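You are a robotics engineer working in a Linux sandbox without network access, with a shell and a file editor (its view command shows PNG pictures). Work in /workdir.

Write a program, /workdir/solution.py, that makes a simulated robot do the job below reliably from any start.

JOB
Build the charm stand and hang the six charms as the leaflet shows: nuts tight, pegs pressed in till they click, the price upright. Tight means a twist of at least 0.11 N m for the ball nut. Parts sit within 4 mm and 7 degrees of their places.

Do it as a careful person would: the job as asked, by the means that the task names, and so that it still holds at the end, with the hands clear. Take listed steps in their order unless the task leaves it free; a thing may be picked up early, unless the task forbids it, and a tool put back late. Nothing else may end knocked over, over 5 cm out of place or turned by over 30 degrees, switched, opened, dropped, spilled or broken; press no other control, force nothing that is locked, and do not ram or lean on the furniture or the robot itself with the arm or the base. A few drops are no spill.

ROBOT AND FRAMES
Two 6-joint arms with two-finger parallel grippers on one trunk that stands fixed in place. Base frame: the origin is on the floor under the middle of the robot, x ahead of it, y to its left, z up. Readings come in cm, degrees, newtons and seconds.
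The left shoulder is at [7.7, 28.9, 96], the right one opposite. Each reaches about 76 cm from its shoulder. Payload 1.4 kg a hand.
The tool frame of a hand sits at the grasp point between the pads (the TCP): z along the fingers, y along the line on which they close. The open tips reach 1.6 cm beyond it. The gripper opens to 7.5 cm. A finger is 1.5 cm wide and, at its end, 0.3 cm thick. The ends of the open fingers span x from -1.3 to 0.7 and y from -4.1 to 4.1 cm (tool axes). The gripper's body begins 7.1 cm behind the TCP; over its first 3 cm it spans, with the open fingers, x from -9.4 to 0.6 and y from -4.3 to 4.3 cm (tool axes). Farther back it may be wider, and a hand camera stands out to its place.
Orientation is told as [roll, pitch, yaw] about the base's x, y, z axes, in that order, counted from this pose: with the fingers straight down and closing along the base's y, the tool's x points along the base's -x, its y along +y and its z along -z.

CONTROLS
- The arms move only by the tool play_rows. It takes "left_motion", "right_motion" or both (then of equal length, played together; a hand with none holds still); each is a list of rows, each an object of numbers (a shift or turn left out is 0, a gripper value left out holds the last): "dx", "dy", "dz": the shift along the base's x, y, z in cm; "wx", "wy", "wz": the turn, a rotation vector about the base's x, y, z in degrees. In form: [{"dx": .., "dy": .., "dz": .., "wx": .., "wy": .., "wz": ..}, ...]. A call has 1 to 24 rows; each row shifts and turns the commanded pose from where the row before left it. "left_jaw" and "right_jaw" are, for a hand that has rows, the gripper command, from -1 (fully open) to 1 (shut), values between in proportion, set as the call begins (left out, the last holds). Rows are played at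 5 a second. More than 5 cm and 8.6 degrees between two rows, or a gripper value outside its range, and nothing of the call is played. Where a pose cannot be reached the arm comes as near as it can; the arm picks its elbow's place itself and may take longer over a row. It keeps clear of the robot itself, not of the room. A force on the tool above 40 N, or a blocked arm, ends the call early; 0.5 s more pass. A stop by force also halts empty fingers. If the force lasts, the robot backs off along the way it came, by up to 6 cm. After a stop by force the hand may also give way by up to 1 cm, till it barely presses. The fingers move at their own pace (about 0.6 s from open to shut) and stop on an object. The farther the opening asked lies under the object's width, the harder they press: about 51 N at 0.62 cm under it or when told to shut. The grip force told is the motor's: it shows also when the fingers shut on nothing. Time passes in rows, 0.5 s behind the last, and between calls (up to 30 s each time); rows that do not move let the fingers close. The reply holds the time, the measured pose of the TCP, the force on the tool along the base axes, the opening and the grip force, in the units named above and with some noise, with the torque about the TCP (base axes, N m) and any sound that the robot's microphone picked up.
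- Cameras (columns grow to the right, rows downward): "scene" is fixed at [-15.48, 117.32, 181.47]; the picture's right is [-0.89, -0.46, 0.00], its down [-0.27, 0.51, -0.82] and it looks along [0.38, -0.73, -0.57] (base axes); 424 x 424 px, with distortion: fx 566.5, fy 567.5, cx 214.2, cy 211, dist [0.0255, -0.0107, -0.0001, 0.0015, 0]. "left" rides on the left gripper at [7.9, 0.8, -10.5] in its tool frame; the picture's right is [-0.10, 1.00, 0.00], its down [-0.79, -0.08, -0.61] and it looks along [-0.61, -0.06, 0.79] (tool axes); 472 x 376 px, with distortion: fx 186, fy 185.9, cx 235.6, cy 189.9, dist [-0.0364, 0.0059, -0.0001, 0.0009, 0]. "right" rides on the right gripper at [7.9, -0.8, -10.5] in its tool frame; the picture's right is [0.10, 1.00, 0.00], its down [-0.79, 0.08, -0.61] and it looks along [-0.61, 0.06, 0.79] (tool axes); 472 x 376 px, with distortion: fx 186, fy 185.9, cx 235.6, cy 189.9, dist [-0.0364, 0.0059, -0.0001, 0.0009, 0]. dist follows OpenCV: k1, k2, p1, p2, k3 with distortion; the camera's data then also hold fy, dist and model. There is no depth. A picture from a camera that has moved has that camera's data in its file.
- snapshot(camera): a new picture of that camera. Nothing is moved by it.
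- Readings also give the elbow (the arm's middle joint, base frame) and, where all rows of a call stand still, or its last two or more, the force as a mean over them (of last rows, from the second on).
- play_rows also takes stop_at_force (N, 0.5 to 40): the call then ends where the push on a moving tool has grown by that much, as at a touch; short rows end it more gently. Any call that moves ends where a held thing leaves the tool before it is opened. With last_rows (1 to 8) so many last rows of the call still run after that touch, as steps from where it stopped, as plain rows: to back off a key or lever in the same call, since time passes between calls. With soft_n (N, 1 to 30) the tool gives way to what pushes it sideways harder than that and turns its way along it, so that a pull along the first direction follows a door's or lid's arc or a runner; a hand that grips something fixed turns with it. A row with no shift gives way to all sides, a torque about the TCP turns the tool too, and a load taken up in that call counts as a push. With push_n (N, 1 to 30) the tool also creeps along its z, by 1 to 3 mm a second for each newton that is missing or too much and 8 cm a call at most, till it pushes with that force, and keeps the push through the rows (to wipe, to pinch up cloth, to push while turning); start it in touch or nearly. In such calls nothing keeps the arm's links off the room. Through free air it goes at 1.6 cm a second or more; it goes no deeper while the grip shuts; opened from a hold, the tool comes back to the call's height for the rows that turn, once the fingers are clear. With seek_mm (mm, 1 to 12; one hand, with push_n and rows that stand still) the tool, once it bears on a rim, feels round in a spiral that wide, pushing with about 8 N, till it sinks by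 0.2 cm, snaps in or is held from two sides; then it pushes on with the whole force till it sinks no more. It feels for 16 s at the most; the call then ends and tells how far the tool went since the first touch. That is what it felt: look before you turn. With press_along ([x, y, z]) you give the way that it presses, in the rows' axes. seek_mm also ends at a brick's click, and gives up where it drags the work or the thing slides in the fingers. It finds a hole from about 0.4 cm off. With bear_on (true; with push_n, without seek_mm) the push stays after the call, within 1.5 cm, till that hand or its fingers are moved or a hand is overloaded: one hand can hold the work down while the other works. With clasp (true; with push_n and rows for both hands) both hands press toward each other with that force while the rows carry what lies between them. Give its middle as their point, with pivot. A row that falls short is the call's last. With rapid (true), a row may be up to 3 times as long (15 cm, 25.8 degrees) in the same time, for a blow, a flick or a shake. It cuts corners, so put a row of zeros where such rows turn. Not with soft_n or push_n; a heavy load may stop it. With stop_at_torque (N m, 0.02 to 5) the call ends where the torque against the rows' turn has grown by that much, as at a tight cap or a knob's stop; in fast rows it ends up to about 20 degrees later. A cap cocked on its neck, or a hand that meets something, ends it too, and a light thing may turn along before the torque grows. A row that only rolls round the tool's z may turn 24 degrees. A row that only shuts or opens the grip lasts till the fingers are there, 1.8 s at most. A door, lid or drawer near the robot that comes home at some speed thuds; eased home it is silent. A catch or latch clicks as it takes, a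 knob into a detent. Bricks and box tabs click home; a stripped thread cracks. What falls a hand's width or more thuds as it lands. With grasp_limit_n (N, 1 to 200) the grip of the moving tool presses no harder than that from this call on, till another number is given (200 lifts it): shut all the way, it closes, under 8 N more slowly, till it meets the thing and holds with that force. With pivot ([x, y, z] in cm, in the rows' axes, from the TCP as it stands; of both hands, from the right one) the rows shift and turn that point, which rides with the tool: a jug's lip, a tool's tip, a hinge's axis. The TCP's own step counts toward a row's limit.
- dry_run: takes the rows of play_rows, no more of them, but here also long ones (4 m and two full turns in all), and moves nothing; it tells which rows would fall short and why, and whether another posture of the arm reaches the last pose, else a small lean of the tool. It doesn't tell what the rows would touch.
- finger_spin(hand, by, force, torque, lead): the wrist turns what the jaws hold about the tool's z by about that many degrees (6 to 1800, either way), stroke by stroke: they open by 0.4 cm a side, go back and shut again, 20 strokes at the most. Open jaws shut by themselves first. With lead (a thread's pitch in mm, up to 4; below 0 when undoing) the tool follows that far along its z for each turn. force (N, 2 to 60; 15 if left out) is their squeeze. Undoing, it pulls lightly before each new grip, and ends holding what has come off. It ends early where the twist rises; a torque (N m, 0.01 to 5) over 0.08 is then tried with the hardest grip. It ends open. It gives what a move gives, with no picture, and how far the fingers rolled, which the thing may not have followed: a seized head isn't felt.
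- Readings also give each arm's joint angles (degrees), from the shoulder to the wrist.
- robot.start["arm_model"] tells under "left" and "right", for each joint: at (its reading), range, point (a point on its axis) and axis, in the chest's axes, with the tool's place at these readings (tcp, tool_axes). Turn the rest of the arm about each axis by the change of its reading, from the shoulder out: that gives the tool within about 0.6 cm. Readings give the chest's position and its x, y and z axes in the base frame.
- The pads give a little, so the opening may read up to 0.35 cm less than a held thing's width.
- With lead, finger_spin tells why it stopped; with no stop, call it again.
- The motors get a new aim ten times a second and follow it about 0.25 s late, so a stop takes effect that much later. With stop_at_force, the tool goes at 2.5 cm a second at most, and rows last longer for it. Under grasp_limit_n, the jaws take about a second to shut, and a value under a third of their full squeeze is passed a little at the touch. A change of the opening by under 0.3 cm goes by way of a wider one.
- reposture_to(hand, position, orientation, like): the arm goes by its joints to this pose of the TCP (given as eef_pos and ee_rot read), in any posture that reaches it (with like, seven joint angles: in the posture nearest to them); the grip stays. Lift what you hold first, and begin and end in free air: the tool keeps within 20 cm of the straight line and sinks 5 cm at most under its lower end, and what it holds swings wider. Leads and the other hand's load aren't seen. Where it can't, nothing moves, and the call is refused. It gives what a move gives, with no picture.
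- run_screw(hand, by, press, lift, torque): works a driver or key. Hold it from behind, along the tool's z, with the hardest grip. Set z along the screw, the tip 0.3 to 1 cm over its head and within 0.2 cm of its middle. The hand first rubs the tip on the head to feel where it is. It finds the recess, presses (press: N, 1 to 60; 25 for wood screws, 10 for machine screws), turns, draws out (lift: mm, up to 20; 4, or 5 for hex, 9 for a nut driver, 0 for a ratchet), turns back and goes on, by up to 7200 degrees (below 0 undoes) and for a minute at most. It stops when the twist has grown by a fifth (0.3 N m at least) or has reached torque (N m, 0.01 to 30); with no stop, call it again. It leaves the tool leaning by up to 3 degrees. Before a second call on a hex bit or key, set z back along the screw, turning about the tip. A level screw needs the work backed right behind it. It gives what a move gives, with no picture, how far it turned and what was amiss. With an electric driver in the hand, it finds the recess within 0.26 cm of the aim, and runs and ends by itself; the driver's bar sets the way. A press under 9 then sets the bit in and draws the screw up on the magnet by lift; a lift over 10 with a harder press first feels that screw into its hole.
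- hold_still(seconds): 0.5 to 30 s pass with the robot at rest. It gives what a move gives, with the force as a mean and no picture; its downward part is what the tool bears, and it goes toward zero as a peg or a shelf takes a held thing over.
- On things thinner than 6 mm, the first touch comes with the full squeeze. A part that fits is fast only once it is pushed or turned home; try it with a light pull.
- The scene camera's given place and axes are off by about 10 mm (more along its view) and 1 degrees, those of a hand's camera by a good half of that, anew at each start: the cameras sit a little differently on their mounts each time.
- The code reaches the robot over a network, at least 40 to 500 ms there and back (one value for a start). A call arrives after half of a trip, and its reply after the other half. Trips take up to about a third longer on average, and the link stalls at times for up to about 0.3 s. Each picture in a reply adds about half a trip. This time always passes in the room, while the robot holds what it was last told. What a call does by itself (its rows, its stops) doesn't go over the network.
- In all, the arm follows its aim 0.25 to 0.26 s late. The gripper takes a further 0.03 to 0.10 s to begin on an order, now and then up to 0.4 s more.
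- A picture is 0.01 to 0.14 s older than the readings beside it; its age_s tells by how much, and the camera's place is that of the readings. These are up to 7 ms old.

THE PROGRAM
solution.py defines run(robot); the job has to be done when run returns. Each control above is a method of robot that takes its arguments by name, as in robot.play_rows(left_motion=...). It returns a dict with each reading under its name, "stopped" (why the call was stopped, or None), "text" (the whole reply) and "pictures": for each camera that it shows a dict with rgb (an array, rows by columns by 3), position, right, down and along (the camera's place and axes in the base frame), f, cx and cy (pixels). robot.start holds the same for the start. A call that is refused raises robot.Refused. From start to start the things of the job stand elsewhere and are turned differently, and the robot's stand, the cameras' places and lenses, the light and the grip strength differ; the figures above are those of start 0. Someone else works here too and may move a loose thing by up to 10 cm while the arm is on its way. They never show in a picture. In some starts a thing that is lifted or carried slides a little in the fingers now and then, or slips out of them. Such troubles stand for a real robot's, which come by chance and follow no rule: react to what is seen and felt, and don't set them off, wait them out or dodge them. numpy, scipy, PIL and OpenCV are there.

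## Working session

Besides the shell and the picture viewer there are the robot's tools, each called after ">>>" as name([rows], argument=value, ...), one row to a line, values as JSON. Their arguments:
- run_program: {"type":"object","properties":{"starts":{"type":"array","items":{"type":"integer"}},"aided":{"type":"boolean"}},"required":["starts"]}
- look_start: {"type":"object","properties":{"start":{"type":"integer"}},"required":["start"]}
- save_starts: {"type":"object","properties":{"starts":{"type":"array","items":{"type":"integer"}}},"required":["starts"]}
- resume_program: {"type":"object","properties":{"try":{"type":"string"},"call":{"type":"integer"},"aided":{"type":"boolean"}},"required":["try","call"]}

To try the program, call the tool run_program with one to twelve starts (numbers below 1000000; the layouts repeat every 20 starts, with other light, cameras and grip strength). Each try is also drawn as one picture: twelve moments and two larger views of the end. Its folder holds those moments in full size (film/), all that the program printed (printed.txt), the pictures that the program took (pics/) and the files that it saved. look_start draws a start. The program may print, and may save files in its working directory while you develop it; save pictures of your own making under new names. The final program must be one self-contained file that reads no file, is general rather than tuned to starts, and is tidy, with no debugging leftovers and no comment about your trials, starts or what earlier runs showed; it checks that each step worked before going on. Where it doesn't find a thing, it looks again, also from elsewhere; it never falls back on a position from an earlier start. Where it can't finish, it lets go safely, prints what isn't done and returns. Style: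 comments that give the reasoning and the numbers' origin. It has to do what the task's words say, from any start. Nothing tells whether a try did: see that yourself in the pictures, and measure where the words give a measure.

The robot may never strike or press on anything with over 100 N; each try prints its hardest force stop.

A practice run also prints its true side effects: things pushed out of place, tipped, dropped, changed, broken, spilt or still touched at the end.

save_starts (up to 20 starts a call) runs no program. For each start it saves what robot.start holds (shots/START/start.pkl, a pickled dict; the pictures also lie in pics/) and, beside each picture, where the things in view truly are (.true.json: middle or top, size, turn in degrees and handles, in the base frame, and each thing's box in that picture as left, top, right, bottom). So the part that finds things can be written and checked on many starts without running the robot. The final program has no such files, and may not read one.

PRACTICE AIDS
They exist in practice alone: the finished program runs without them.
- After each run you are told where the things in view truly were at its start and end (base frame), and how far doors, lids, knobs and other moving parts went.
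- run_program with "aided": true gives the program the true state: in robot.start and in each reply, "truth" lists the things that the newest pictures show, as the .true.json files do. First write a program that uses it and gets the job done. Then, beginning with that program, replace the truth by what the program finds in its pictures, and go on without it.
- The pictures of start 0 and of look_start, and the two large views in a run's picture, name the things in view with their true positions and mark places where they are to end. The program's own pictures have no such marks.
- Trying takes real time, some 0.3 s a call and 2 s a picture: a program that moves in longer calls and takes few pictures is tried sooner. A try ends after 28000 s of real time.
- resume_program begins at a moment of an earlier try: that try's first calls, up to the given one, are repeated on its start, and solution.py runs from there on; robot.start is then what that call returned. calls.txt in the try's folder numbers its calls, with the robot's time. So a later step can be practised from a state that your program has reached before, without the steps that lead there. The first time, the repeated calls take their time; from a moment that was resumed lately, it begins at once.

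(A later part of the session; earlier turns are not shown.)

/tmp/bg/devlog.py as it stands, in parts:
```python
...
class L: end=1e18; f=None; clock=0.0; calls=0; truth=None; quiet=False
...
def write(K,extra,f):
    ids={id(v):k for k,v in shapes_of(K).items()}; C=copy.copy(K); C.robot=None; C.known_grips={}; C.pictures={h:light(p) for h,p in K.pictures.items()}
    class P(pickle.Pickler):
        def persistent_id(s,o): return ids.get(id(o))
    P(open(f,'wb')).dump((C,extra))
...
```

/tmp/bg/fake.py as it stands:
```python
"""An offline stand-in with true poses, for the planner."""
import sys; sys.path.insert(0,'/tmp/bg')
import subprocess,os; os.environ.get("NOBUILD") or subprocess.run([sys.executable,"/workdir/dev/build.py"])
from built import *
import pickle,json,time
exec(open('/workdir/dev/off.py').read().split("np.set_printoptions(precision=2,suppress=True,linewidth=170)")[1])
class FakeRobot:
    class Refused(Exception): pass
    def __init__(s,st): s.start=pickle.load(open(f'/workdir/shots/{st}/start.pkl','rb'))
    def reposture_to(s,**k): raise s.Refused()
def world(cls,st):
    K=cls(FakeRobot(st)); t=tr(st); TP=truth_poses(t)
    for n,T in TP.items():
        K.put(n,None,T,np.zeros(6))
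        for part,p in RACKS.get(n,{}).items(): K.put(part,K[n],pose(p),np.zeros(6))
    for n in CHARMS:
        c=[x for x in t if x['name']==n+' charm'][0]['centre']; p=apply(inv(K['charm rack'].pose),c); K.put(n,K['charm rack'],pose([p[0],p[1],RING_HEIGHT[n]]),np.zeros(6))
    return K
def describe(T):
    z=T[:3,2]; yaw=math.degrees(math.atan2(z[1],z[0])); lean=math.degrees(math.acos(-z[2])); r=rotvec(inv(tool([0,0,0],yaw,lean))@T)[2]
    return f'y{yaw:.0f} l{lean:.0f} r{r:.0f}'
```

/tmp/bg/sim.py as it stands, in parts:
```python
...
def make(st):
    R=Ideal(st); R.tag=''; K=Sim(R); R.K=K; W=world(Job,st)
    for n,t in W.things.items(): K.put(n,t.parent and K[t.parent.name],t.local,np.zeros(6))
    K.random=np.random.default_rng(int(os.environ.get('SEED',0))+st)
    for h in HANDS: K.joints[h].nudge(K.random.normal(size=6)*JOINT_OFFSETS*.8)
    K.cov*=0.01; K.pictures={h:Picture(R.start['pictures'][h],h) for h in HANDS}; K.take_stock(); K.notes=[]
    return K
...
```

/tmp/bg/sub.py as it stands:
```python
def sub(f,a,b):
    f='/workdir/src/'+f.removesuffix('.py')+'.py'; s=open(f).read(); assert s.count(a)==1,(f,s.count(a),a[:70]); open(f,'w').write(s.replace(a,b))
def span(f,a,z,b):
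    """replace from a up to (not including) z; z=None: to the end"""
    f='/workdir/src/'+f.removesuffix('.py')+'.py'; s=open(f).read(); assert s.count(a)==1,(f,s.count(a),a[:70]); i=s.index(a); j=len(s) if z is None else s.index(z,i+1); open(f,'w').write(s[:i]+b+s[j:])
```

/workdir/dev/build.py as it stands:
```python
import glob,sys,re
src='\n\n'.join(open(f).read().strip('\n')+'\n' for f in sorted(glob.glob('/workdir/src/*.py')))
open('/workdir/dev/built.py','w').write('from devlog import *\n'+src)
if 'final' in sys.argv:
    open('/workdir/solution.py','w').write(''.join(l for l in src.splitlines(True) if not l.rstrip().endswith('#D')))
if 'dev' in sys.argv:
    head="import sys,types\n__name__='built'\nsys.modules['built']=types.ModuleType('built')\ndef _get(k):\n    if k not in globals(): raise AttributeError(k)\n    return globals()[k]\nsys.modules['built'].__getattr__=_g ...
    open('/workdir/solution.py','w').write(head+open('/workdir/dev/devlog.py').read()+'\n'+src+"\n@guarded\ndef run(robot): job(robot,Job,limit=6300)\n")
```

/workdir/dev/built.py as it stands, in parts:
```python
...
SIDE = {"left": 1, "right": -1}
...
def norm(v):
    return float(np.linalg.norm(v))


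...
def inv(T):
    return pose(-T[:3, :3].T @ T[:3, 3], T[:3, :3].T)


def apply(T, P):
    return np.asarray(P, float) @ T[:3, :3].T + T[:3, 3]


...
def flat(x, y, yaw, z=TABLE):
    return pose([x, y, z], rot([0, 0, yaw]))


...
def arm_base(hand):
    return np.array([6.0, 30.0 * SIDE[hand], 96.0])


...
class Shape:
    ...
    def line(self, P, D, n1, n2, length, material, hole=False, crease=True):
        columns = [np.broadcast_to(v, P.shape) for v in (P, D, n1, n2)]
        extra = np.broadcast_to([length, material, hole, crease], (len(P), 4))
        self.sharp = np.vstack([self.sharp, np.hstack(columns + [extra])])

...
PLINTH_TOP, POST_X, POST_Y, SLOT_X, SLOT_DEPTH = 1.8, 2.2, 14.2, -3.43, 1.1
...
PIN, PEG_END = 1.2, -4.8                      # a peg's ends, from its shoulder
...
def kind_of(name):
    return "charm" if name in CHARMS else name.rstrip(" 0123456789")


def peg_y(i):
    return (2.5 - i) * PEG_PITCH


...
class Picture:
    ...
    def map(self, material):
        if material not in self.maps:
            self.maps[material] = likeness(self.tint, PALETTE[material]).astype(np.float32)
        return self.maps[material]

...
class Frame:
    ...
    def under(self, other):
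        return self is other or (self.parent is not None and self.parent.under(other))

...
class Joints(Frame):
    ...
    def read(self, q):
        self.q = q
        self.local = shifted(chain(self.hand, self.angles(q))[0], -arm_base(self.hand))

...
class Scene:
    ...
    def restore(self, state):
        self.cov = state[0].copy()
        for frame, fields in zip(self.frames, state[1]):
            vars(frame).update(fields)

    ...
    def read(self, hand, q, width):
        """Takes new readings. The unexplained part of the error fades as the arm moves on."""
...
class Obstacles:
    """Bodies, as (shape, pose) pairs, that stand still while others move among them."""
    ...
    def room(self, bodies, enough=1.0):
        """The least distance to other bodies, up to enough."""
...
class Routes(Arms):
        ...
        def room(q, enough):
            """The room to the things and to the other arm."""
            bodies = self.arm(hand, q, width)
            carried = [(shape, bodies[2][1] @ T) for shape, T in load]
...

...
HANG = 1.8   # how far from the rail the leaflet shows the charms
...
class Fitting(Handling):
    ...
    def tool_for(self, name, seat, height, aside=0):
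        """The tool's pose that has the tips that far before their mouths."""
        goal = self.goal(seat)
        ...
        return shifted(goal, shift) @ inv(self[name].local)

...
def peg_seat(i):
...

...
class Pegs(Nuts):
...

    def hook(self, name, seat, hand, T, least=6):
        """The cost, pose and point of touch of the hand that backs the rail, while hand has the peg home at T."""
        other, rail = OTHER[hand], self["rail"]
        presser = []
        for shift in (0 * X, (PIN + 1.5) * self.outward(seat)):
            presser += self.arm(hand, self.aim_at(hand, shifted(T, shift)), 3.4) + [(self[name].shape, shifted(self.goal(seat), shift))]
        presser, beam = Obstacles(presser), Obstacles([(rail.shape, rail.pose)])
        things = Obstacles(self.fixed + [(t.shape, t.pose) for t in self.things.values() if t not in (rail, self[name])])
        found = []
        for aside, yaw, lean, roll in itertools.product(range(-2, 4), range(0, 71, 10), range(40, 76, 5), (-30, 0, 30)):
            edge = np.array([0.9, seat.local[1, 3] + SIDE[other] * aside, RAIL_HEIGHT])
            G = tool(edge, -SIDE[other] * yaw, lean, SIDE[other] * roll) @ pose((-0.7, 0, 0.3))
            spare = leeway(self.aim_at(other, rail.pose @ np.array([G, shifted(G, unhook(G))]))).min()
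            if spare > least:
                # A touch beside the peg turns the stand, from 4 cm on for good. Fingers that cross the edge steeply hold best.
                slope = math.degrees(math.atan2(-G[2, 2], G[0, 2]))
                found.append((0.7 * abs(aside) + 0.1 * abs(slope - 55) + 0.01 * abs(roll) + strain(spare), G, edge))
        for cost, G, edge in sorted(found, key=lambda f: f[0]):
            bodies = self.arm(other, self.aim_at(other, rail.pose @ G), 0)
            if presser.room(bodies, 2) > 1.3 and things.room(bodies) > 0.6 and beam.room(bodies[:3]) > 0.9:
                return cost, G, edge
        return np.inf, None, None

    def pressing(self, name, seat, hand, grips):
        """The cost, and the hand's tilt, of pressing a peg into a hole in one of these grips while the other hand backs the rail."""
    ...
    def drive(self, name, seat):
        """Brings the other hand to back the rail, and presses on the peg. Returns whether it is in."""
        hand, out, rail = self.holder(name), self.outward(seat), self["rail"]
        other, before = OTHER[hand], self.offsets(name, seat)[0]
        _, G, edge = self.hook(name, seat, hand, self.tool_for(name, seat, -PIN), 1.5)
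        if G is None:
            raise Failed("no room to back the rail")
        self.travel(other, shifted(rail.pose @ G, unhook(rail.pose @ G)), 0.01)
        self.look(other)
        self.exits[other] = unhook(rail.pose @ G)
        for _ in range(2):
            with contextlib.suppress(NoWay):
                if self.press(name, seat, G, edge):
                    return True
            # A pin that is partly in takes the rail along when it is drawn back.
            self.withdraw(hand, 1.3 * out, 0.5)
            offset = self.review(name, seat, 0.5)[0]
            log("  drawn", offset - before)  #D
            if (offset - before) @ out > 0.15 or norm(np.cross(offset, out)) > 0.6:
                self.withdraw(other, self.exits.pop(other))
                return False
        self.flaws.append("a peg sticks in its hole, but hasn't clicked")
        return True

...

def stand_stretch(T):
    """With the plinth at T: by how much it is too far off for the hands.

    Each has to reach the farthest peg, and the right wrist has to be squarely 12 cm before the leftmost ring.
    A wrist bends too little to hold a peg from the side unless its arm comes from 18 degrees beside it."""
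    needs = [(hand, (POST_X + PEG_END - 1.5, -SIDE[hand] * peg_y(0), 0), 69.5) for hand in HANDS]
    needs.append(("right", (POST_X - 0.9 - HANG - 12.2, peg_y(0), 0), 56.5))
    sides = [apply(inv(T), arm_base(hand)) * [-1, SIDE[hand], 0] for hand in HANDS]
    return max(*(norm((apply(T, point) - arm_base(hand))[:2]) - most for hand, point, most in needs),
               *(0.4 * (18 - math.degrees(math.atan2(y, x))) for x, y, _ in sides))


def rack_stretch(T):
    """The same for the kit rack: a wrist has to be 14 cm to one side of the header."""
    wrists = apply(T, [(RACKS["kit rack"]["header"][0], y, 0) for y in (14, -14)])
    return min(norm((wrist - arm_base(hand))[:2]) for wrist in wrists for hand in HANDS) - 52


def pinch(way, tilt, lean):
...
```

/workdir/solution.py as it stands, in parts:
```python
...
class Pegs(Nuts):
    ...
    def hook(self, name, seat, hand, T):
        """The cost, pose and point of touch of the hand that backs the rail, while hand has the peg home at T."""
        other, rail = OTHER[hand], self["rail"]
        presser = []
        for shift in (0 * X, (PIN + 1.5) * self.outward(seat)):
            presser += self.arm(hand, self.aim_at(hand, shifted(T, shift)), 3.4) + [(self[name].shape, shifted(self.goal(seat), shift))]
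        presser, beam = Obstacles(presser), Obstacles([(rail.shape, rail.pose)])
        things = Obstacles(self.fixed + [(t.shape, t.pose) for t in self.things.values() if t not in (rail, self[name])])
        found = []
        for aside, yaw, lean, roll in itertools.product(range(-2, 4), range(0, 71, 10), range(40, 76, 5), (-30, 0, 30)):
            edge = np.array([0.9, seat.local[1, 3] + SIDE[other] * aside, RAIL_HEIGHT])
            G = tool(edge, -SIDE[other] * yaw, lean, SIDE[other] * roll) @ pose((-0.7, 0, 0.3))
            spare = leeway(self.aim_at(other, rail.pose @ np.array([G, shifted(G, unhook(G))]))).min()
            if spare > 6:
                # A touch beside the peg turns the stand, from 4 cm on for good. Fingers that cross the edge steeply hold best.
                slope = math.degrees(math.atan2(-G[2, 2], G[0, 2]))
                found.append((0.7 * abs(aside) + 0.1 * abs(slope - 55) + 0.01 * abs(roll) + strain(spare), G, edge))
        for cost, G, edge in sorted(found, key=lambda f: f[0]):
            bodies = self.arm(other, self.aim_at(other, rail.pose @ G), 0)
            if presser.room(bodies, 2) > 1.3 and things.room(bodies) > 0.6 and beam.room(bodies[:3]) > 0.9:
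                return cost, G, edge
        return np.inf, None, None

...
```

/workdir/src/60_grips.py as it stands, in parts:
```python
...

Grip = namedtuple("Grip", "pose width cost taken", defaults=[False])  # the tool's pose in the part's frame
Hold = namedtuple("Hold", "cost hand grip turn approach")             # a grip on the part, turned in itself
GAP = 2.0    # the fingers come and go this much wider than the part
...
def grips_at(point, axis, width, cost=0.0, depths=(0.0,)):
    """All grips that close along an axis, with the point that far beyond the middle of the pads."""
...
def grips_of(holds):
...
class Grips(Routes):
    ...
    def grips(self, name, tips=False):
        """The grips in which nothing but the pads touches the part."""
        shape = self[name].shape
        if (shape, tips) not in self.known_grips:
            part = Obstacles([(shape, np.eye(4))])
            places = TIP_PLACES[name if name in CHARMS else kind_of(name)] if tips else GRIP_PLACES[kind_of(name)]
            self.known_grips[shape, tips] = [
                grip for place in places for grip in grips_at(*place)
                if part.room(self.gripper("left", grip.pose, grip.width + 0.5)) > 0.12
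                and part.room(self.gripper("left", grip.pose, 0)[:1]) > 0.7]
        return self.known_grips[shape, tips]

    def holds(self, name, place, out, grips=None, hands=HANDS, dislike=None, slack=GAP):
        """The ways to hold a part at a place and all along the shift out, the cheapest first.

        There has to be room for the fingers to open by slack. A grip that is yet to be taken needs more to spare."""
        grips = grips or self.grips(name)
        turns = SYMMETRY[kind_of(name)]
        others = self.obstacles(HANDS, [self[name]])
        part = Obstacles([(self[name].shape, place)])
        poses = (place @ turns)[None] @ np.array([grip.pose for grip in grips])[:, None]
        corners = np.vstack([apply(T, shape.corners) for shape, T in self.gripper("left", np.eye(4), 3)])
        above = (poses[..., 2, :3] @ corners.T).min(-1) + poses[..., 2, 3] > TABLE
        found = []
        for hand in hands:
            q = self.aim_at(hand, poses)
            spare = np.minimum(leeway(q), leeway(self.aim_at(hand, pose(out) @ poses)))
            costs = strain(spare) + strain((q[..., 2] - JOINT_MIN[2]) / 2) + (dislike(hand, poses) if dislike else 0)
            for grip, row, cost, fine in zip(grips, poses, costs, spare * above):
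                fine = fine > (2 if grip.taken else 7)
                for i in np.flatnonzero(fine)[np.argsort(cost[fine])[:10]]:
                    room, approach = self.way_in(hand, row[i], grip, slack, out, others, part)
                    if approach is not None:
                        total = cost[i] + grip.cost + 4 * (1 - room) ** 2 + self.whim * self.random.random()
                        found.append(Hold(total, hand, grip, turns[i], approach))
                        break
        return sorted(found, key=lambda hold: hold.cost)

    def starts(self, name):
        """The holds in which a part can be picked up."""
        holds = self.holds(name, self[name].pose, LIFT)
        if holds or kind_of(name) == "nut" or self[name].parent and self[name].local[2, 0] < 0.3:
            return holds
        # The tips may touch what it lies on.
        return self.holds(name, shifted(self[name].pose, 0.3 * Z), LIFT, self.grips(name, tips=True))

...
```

```bash
cd /workdir; cat > /tmp/e4.py <<'E'
import sys,re; sys.path.insert(0,'/workdir/dev')
from sub import *
sub('85_pegs','def hook(self, name, seat, hand, T, least=6):','def hook(self, name, seat, hand, T, cuts=(0,)):')
sub('85_pegs','''backs the rail, while hand has the peg home at T."""
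        other, rail''','''backs the rail, while hand has the peg home at T.

        If need be, the room that it should have is cut by so much."""
        other, rail''')
sub('85_pegs','if spare > least:','if spare > 6:')
sub('85_pegs','self.tool_for(name, seat, -PIN), 1.5)','self.tool_for(name, seat, -PIN), (0, 0.3))')
sub('85_pegs','for cost, G, edge in sorted(found, key=lambda f: f[0]):','for cut, (cost, G, edge) in itertools.product(cuts, sorted(found, key=lambda f: f[0])):')
sub('85_pegs','if presser.room(bodies, 2) > 1.3 and things.room(bodies) > 0.6 and beam','if presser.room(bodies, 2) > 1.3 - cut and things.room(bodies) > 0.6 - cut and beam')
sub('60_grips','''        if holds or kind_of(name) == "nut" or self[name].parent and self[name].local[2, 0] < 0.3:
''','''        if holds or kind_of(name) == "nut" or self[name].parent and kind_of(name) != "peg":
''')
sub('60_grips','                grip for place in places for grip in grips_at(*place)','                grip._replace(forced=tips) for place in places for grip in grips_at(*place)')
sub('60_grips','''Grip = namedtuple("Grip", "pose width cost taken", defaults=[False])  # the tool's pose in the part's frame
Hold = namedtuple("Hold", "cost hand grip turn approach")             # a grip on the part, turned in itself''','''Grip = namedtuple("Grip", "pose width cost forced", defaults=[False])  # the tool's pose in the part's frame
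Hold = namedtuple("Hold", "cost hand grip turn approach")              # a grip on the part, turned in itself''')
sub('60_grips','''A grip that is yet to be taken needs more to spare."""''','''A forced grip, which is taken already or
        the last resort, needs less to spare."""''')
s=open('src/60_grips.py').read().replace('grip.taken','grip.forced'); open('src/60_grips.py','w').write(s)
E
python3 /tmp/e4.py; grep -n "\.taken" src/*.py dev/sim.py; python3 dev/build.py; (LAST="peg 6" V=1 SKIP="left nut t,right nut t" NOBUILD=1 timeout 280 python3 dev/sim.py 4 > /tmp/s4.txt 2>&1 &  LAST="peg 6" SEED=1 SKIP="left nut t,right nut t" NOBUILD=1 timeout 280 python3 dev/sim.py 4 > /tmp/s4b.txt 2>&1; wait); tail -n1 /tmp/s4.txt /tmp/s4b.txt | cut -c1-1300; grep "peg plans\|RAKED" /tmp/s4.txt | cut -c1-200
```

```text
==> /tmp/s4.txt <==
== 4 calls 185 looks 141 clock 580 cpu 180: left post: r0.5 e98 | DRAW: plinth [ 44. -39.] -52 (8.2) -> [ 41. -35.] -52 (3.5) | right post: r0.6 e127 | rail: r1.7 e71 e74 ROOM -3.25 | left nut on: r1.0 e72 | right nut on: r0.8 e103 | DRAW: plinth [ 41. -35.] -52 (3.5) -> [ 37. -30.] -43 (-0.5) | price: l0.8 e73 | peg 1: hole 6 peg 5 tilt 0.8 plan 99.0 FAILED no way to hold it @press_peg>fetch>chain_of hole 6 peg 5 tilt 0.8 plan 99.0 FAILED no way to hold it @press_peg>fetch>chain_of | peg 2: hole 6 peg 5 tilt 0.8 plan 99.0 FAILED no way to hold it @press_peg>fetch>chain_of hole 6 peg 5 tilt 0.8 plan 99.0 FAILED no way to hold it @press_peg>fetch>chain_of | peg 3: hole 6 peg 5 tilt 0.8 plan 99.0 FAILED no way to hold it @press_peg>fetch>chain_of hole 6 peg 5 tilt 0.8 plan 99.0 FAILED no way to hold it @press_peg>fetch>chain_of | peg 4: hole 6 peg 5 tilt 0.8 plan 99.0 FAILED no way to hold it @press_peg>fetch>chain_of hole 6 peg 5 tilt 0.8 plan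 99.0 FAILED no way to hold it @press_peg>fetch>chain_of | peg 5: hole 6 peg 5 tilt 0.8 plan 99.0 FAILED no way to hold it @press_peg>fetch>chain_of hole 6 peg 5 tilt 0.8 plan 99.0 FAILED no way to hold it @press_peg>fetch>chain_of | peg 6: hole 6 peg 5 tilt 0.8 plan 99.0 FAILED no way to hold it @press_peg>fetch>chain_of hole 6 peg 5 tilt 0.

==> /tmp/s4b.txt <==
== 4 calls 179 looks 141 clock 569 cpu 184: left post: r0.6 e99 | DRAW: plinth [ 44. -39.] -52 (8.2) -> [ 41. -35.] -52 (3.5) | right post: r0.6 e126 | rail: r1.7 e68 e71 ROOM -3.65 | left nut on: r1.0 e75 | right nut on: r0.8 e106 | DRAW: plinth [ 41. -35.] -52 (3.5) -> [ 37. -30.] -43 (-0.5) | price: r0.8 e149 | peg 1: hole 6 peg 4 tilt 0.8 plan 99.0 FAILED no way to hold it @press_peg>fetch>chain_of hole 6 peg 4 tilt 0.8 plan 99.0 FAILED no way to hold it @press_peg>fetch>chain_of | peg 2: hole 6 peg 4 tilt 0.8 plan 99.0 FAILED no way to hold it @press_peg>fetch>chain_of hole 6 peg 4 tilt 0.8 plan 99.0 FAILED no way to hold it @press_peg>fetch>chain_of | peg 3: hole 6 peg 4 tilt 0.8 plan 99.0 FAILED no way to hold it @press_peg>fetch>chain_of hole 6 peg 4 tilt 0.8 plan 99.0 FAILED no way to hold it @press_peg>fetch>chain_of | peg 4: hole 6 peg 4 tilt 0.8 plan 99.0 FAILED no way to hold it @press_peg>fetch>chain_of hole 6 peg 4 tilt 0.8 plan 99.0 FAILED no way to hold it @press_peg>fetch>chain_of | peg 5: hole 6 peg 4 tilt 0.8 plan 99.0 FAILED no way to hold it @press_peg>fetch>chain_of hole 6 peg 4 tilt 0.8 plan 99.0 FAILED no way to hold it @press_peg>fetch>chain_of | peg 6: hole 6 peg 4 tilt 0.8 plan 99.0 FAILED no way to hold it @press_peg>fetch>chain_of hole 6 peg 5 tilt 0
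RAKED [ 28.84 -23.17] [ 28.84 -23.17] [] []
  peg plans [[4.6, 4.6, 4.6, 4.8, 4.9, 8.1], [99.0, 99.0, 99.0, 9.3, 99.0, 10.0]] [[2.6, 2.7, 3.3, 4.9, 9.0, 9.0], [2.4, 2.6, 2.9, 3.4, 5.9, 5.0]]
  peg plans [[4.9, 4.8, 5.2, 4.8, 5.2, 8.7], [99.0, 99.0, 99.0, 9.4, 99.0, 10.1]] [[2.8, 2.8, 3.5, 5.3, 9.0, 9.0], [2.5, 2.8, 3.0, 3.6, 6.0, 5.3]]
  peg plans [[4.6, 4.6, 4.6, 4.8, 4.9, 8.1], [99.0, 99.0, 99.0, 9.3, 99.0, 10.0]] [[2.6, 2.7, 3.3, 4.9, 9.0, 9.0], [2.4, 2.6, 2.9, 3.4, 5.9, 5.0]]
  peg plans [[4.8, 4.9, 4.7, 4.8, 5.5, 8.6], [99.0, 99.0, 99.0, 10.1, 99.0, 10.1]] [[2.7, 2.9, 3.5, 5.4, 9.0, 9.0], [2.6, 2.8, 3.0, 3.6, 6.0, 5.2]]
  peg plans [[4.6, 4.6, 4.6, 4.8, 4.9, 8.1], [99.0, 99.0, 99.0, 9.3, 99.0, 10.0]] [[2.6, 2.7, 3.3, 4.9, 9.0, 9.0], [2.4, 2.6, 2.9, 3.4, 5.9, 5.0]]
  peg plans [[4.7, 4.7, 4.8, 4.8, 5.4, 8.5], [99.0, 99.0, 99.0, 99.0, 99.0, 10.1]] [[2.6, 2.9, 3.4, 5.0, 9.0, 9.0], [2.5, 2.8, 3.1, 3.8, 6.0, 5.2]]
  peg plans [[4.6, 4.6, 4.6, 4.8, 4.9, 8.1], [99.0, 99.0, 99.0, 9.3, 99.0, 10.0]] [[2.6, 2.7, 3.3, 4.9, 9.0, 9.0], [2.4, 2.6, 2.9, 3.4, 5.9, 5.0]]
  peg plans [[4.7, 4.9, 4.8, 5.0, 5.1, 8.1], [99.0, 99.0, 99.0, 9.3, 99.0, 10.1]] [[2.6, 3.2, 3.4, 4.9, 9.0, 9.0], [2.7, 2.9, 2.9, 3.8, 6.5, 5.1]]
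  peg plans [[4.6, 4.6, 4.6, 4.8, 4.9, 8.1], [99.0, 99.0, 99.0, 9.3, 99.0, 10.0]] [[2.6, 2.7, 3.3, 4.9, 9.0, 9.0], [2.4, 2.6, 2.9, 3.4, 5.9, 5.0]]
  peg plans [[4.7, 4.7, 4.8, 5.0, 5.4, 8.3], [99.0, 99.0, 99.0, 10.1, 99.0, 10.0]] [[2.9, 3.1, 3.4, 5.1, 9.0, 9.0], [2.6, 2.8, 3.0, 3.5, 6.3, 5.5]]
  peg plans [[4.6, 4.6, 4.6, 4.8, 4.9, 8.1], [99.0, 99.0, 99.0, 9.3, 99.0, 10.0]] [[2.6, 2.7, 3.3, 4.9, 9.0, 9.0], [2.4, 2.6, 2.9, 3.4, 5.9, 5.0]]
  peg plans [[4.7, 4.8, 4.9, 5.2, 4.9, 8.2], [99.0, 99.0, 99.0, 9.4, 99.0, 10.0]] [[2.6, 3.3, 3.5, 5.3, 9.0, 9.0], [2.6, 2.8, 2.9, 3.5, 6.2, 5.4]]
```

```bash
cd /workdir; ls -la /tmp/sim_4_*; cat /tmp/bg/t33.py | head -20; tail -16 dev/sim.py
```

```text
-rw-r--r-- 1 agent agent 297298 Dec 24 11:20 /tmp/sim_4_peg_1_0.pkl
-rw-r--r-- 1 agent agent 297374 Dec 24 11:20 /tmp/sim_4_peg_1_1.pkl
-rw-r--r-- 1 agent agent 297288 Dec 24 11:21 /tmp/sim_4_peg_2_0.pkl
-rw-r--r-- 1 agent agent 297374 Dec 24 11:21 /tmp/sim_4_peg_2_1.pkl
-rw-r--r-- 1 agent agent 297288 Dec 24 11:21 /tmp/sim_4_peg_3_0.pkl
-rw-r--r-- 1 agent agent 297375 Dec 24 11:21 /tmp/sim_4_peg_3_1.pkl
-rw-r--r-- 1 agent agent 297287 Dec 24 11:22 /tmp/sim_4_peg_4_0.pkl
-rw-r--r-- 1 agent agent 297373 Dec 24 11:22 /tmp/sim_4_peg_4_1.pkl
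-rw-r--r-- 1 agent agent 297286 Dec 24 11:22 /tmp/sim_4_peg_5_0.pkl
-rw-r--r-- 1 agent agent 297374 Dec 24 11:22 /tmp/sim_4_peg_5_1.pkl
-rw-r--r-- 1 agent agent 297285 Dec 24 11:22 /tmp/sim_4_peg_6_0.pkl
-rw-r--r-- 1 agent agent 297373 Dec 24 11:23 /tmp/sim_4_peg_6_1.pkl
from sim import *
L.quiet=True
K0=make(4); K,_=restore('/tmp/sim_4_peg_1_0.pkl',K0); K.robot=K0.robot
rack=K['peg rack']; r0=rack.local
for rake in (0,4.1):
    rack.local=r0@pose(-rake*X)
    S={n:K.starts(n) for n in RACKS['peg rack']}
    G={h:grips_of([x for s in S.values() for x in s if x.hand==h]) for h in HANDS}
    print('rake',rake,{n[-1]:[round(min([x.cost for x in s if x.hand==h],default=99),1) for h in HANDS] for n,s in S.items()},flush=True)
    others=Obstacles(K.fixed[4:]+[(t.shape,t.pose) for t in K.things.values() if not t.under(K['plinth'])])
    for hd in (-67,-60,-53,-46,-39,-32):
        best=None
        for x in np.arange(34,48,.7):
            for y in np.arange(-40,-26,.7):
                T=flat(x,y,hd); d=norm((apply(T,(POST_X,peg_y(5),0))-arm_base('left'))[:2])
                if (best is None or d<best[0]) and others.room([(K['plinth'].shape,T)],2)>1.1: best=d,T
        if not best: print(hd,'no room'); continue
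        K['plinth'].local=best[1]
        print(hd,best[1][:2,3],round(best[0],1),[[round(float(K.pressing('peg 0',peg_seat(i),h,G[h])[0]),1) for i in (0,2,4,5)] for h in HANDS],flush=True)
            try: step(*args); break
            except Failed as e:
                K.notes.append('FAILED '+str(e)+' @'+'>'.join(f.name for f in traceback.extract_tb(e.__traceback__)[1:]))
                write(K,getattr(K,'asked',None),f'/tmp/sim_{st}_{what.replace(" ","_")}_{i}.pkl')
                K.recover()
        else:
            if any(K.load(h) for h in HANDS) and what[:3]=='peg': break
            for h in HANDS:
                for t in K.load(h): K.forget(t.name); K.jaws(h,7.5)
            if isinstance(args[-1],Seat):
                n=args[0] if isinstance(args[0],str) else 'header' if what=='header' else next(p for p in list(K.things)+list(K.lost) if p[:4]=='peg ' and p!='peg rack' and p not in K.homes); seat=args[-1]
                K.put(n,K[seat.base],seat.local,np.zeros(6)); K.homes[n]=seat.local
        if R.least<0.15: K.notes.append(f'ROOM {R.least:.2f}')
        if K.notes: out.append(what.replace('stand within reach','DRAW')+': '+' '.join(K.notes))
        if what==os.environ.get('LAST'): break
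    print(f'== {st} calls {R.calls} looks {R.looks} clock {R.clock:.0f} cpu {time.time()-t0:.0f}:',' | '.join(out),flush=True)
```

```bash
cd /workdir; cat > /tmp/t43.py <<'E'
import sys; sys.path.insert(0,'/workdir/dev')
hds=list(map(int,sys.argv[1:])); sys.argv=['x']
from sim import *
L.quiet=True
K0=make(4); K,_=restore('/tmp/sim_4_peg_1_0.pkl',K0); K.robot=K0.robot
G=grips_of([x for n in ('peg 0','peg 1') for x in K.starts(n) if x.hand=='left'])
others=Obstacles(K.fixed[4:]+[(t.shape,t.pose) for t in K.things.values() if not t.under(K['plinth'])])
for hd in hds:
  for near in (28.5,31,33.5):
    best=None
    for x in np.arange(34,48,.8):
        for y in np.arange(-38,-24,.8):
            T=flat(x,y,hd); P=apply(T,(POST_X,peg_y(5),0)); d=norm((P-arm_base('left'))[:2])
            if norm((P-arm_base('right'))[:2])>near and (best is None or d<best[0]) and others.room([(K['plinth'].shape,T)],2)>1.1: best=d,T
    if not best: print(hd,'no room'); continue
    K['plinth'].local=best[1]
    print(hd,near,best[1][:2,3],round(best[0],1),round(stand_stretch(best[1]),1),[round(float(K.pressing('peg 0',peg_seat(i),'left',G)[0]),1) for i in (0,3,5)],flush=True)
E
(NOBUILD=1 python3 /tmp/t43.py -49 -43 & NOBUILD=1 python3 /tmp/t43.py -37 -31; wait) 2>&1 | sort
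```

```text
-31 28.5 [ 37.2 -30.8] 76.8 2.4 [4.1, 4.2, 9.1]
-31 31 [ 38.8 -31.6] 78.1 3.7 [4.1, 4.2, 9.3]
-31 33.5 [ 40.4 -33.2] 80.2 5.7 [4.1, 3.4, 9.0]
-37 28.5 [ 38.  -30.8] 76.2 1.5 [4.4, 4.4, 9.3]
-37 31 [ 39.6 -32.4] 78.3 3.5 [4.4, 3.6, 7.9]
-37 33.5 [ 41.2 -34.8] 81.1 6.3 [4.4, 4.0, 8.8]
-43 28.5 [ 38.8 -31.6] 76.3 1.2 [4.6, 4.7, 7.8]
-43 31 [ 40.4 -33.2] 78.3 3.2 [4.8, 4.1, 6.6]
-43 33.5 [ 42.8 -34.8] 80.7 5.5 [5.3, 4.9, 99.0]
-49 28.5 [ 39.6 -32.4] 76.3 2.1 [5.3, 4.4, 7.0]
-49 31 [ 41.2 -34.8] 79.1 3.7 [6.8, 5.3, 8.0]
-49 33.5 [ 43.6 -36.4] 81.5 6.1 [99.0, 99.0, 99.0]
```

```bash
cd /workdir; cat > /tmp/e5.py <<'E'
import sys,re; sys.path.insert(0,'/workdir/dev')
from sub import *
span('90_job','def stand_stretch(T):','def rack_stretch','''def stand_stretch(T):
    """With the plinth at T: by how many cm it is out of the hands' easy reach."""
    def distance(hand, x, y):
        return norm((apply(T, (x, y, 0)) - arm_base(hand))[:2])

    # The right wrist has to be squarely 12 cm before the leftmost ring.
    misses = [distance("right", POST_X - 0.9 - HANG - 12.2, peg_y(0)) - 56.5]
    for hand, side in SIDE.items():
        # Each hand has to reach the farthest peg's head, and to back the nearest peg without folding up.
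        misses.append(distance(hand, POST_X + PEG_END - 1.5, -side * peg_y(0)) - 69.5)
        misses.append(30 - distance(hand, POST_X, side * peg_y(0)))
        # To hold a peg from its own side, its arm has to come from 18 degrees beside the pegs' line.
        x, y, _ = apply(inv(T), arm_base(hand))
        misses.append(0.4 * (18 - math.degrees(math.atan2(side * y, -x))))
    return max(misses)


''')
E
python3 /tmp/e5.py; grep -n "^SIDE\|^HANDS" src/*.py; sed -i 's/limit=6300/limit=7900/' dev/build.py; python3 dev/build.py; python3 dev/build.py dev; tail -2 solution.py; python3 - <<'E'
import sys; sys.path.insert(0,'/workdir/dev')
from built import *
print([round(stand_stretch(flat(*p)),1) for p in ((58,0,0),(38.8,-31.6,-43),(55.5,-13,-25),(57.5,0.5,12.6))])
E
rm -rf /tmp/src_047; cp -r src /tmp/src_047; cp dev/built.py dev/sim.py dev/fake.py dev/devlog.py /tmp/bg/; (cd /tmp/bg; V=1 SKIP="left nut t,right nut t" NOBUILD=1 nice -n 19 timeout 3000 python3 sim.py 4 > /tmp/s4.txt 2>&1 &) ; head -5 /tmp/bg/fake.py | cut -c1-200
```

```text
src/10_geometry.py:21:HANDS = ("left", "right")
src/10_geometry.py:22:SIDE = {"left": 1, "right": -1}
@guarded
def run(robot): job(robot,Job,limit=7900)
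[0.7, 1.2, 0.8, -0.0]
"""An offline stand-in with true poses, for the planner."""
import sys; sys.path.insert(0,'/workdir/dev')
import subprocess,os; os.environ.get("NOBUILD") or subprocess.run([sys.executable,"/workdir/dev/build.py"])
from built import *
import pickle,json,time
```

```bash
cd /workdir; tail -n3 /tmp/s4.txt; ls -la solution.py; ps aux | grep -c "sim.py"; python3 -c "import ast;ast.parse(open('solution.py').read());print('ok')"; tail -n 12 solution.py
```

```text
-rw-r--r-- 1 agent agent 180196 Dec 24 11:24 solution.py
3
ok
            job.attempt(*steps[0][1:])
            del steps[0]
    except Failed as why:
        print(f"Not done ({why}):", ", ".join(what for what, *_ in steps if what))
    astray = job.finish()
    for flaw in job.flaws + [f"the {name} isn't seen in its place" for name in astray]:
        print("Not done:", flaw)
    if not (steps or job.flaws or astray):
        print("The stand is built and the charms are hung.")

@guarded
def run(robot): job(robot,Job,limit=7900)
```

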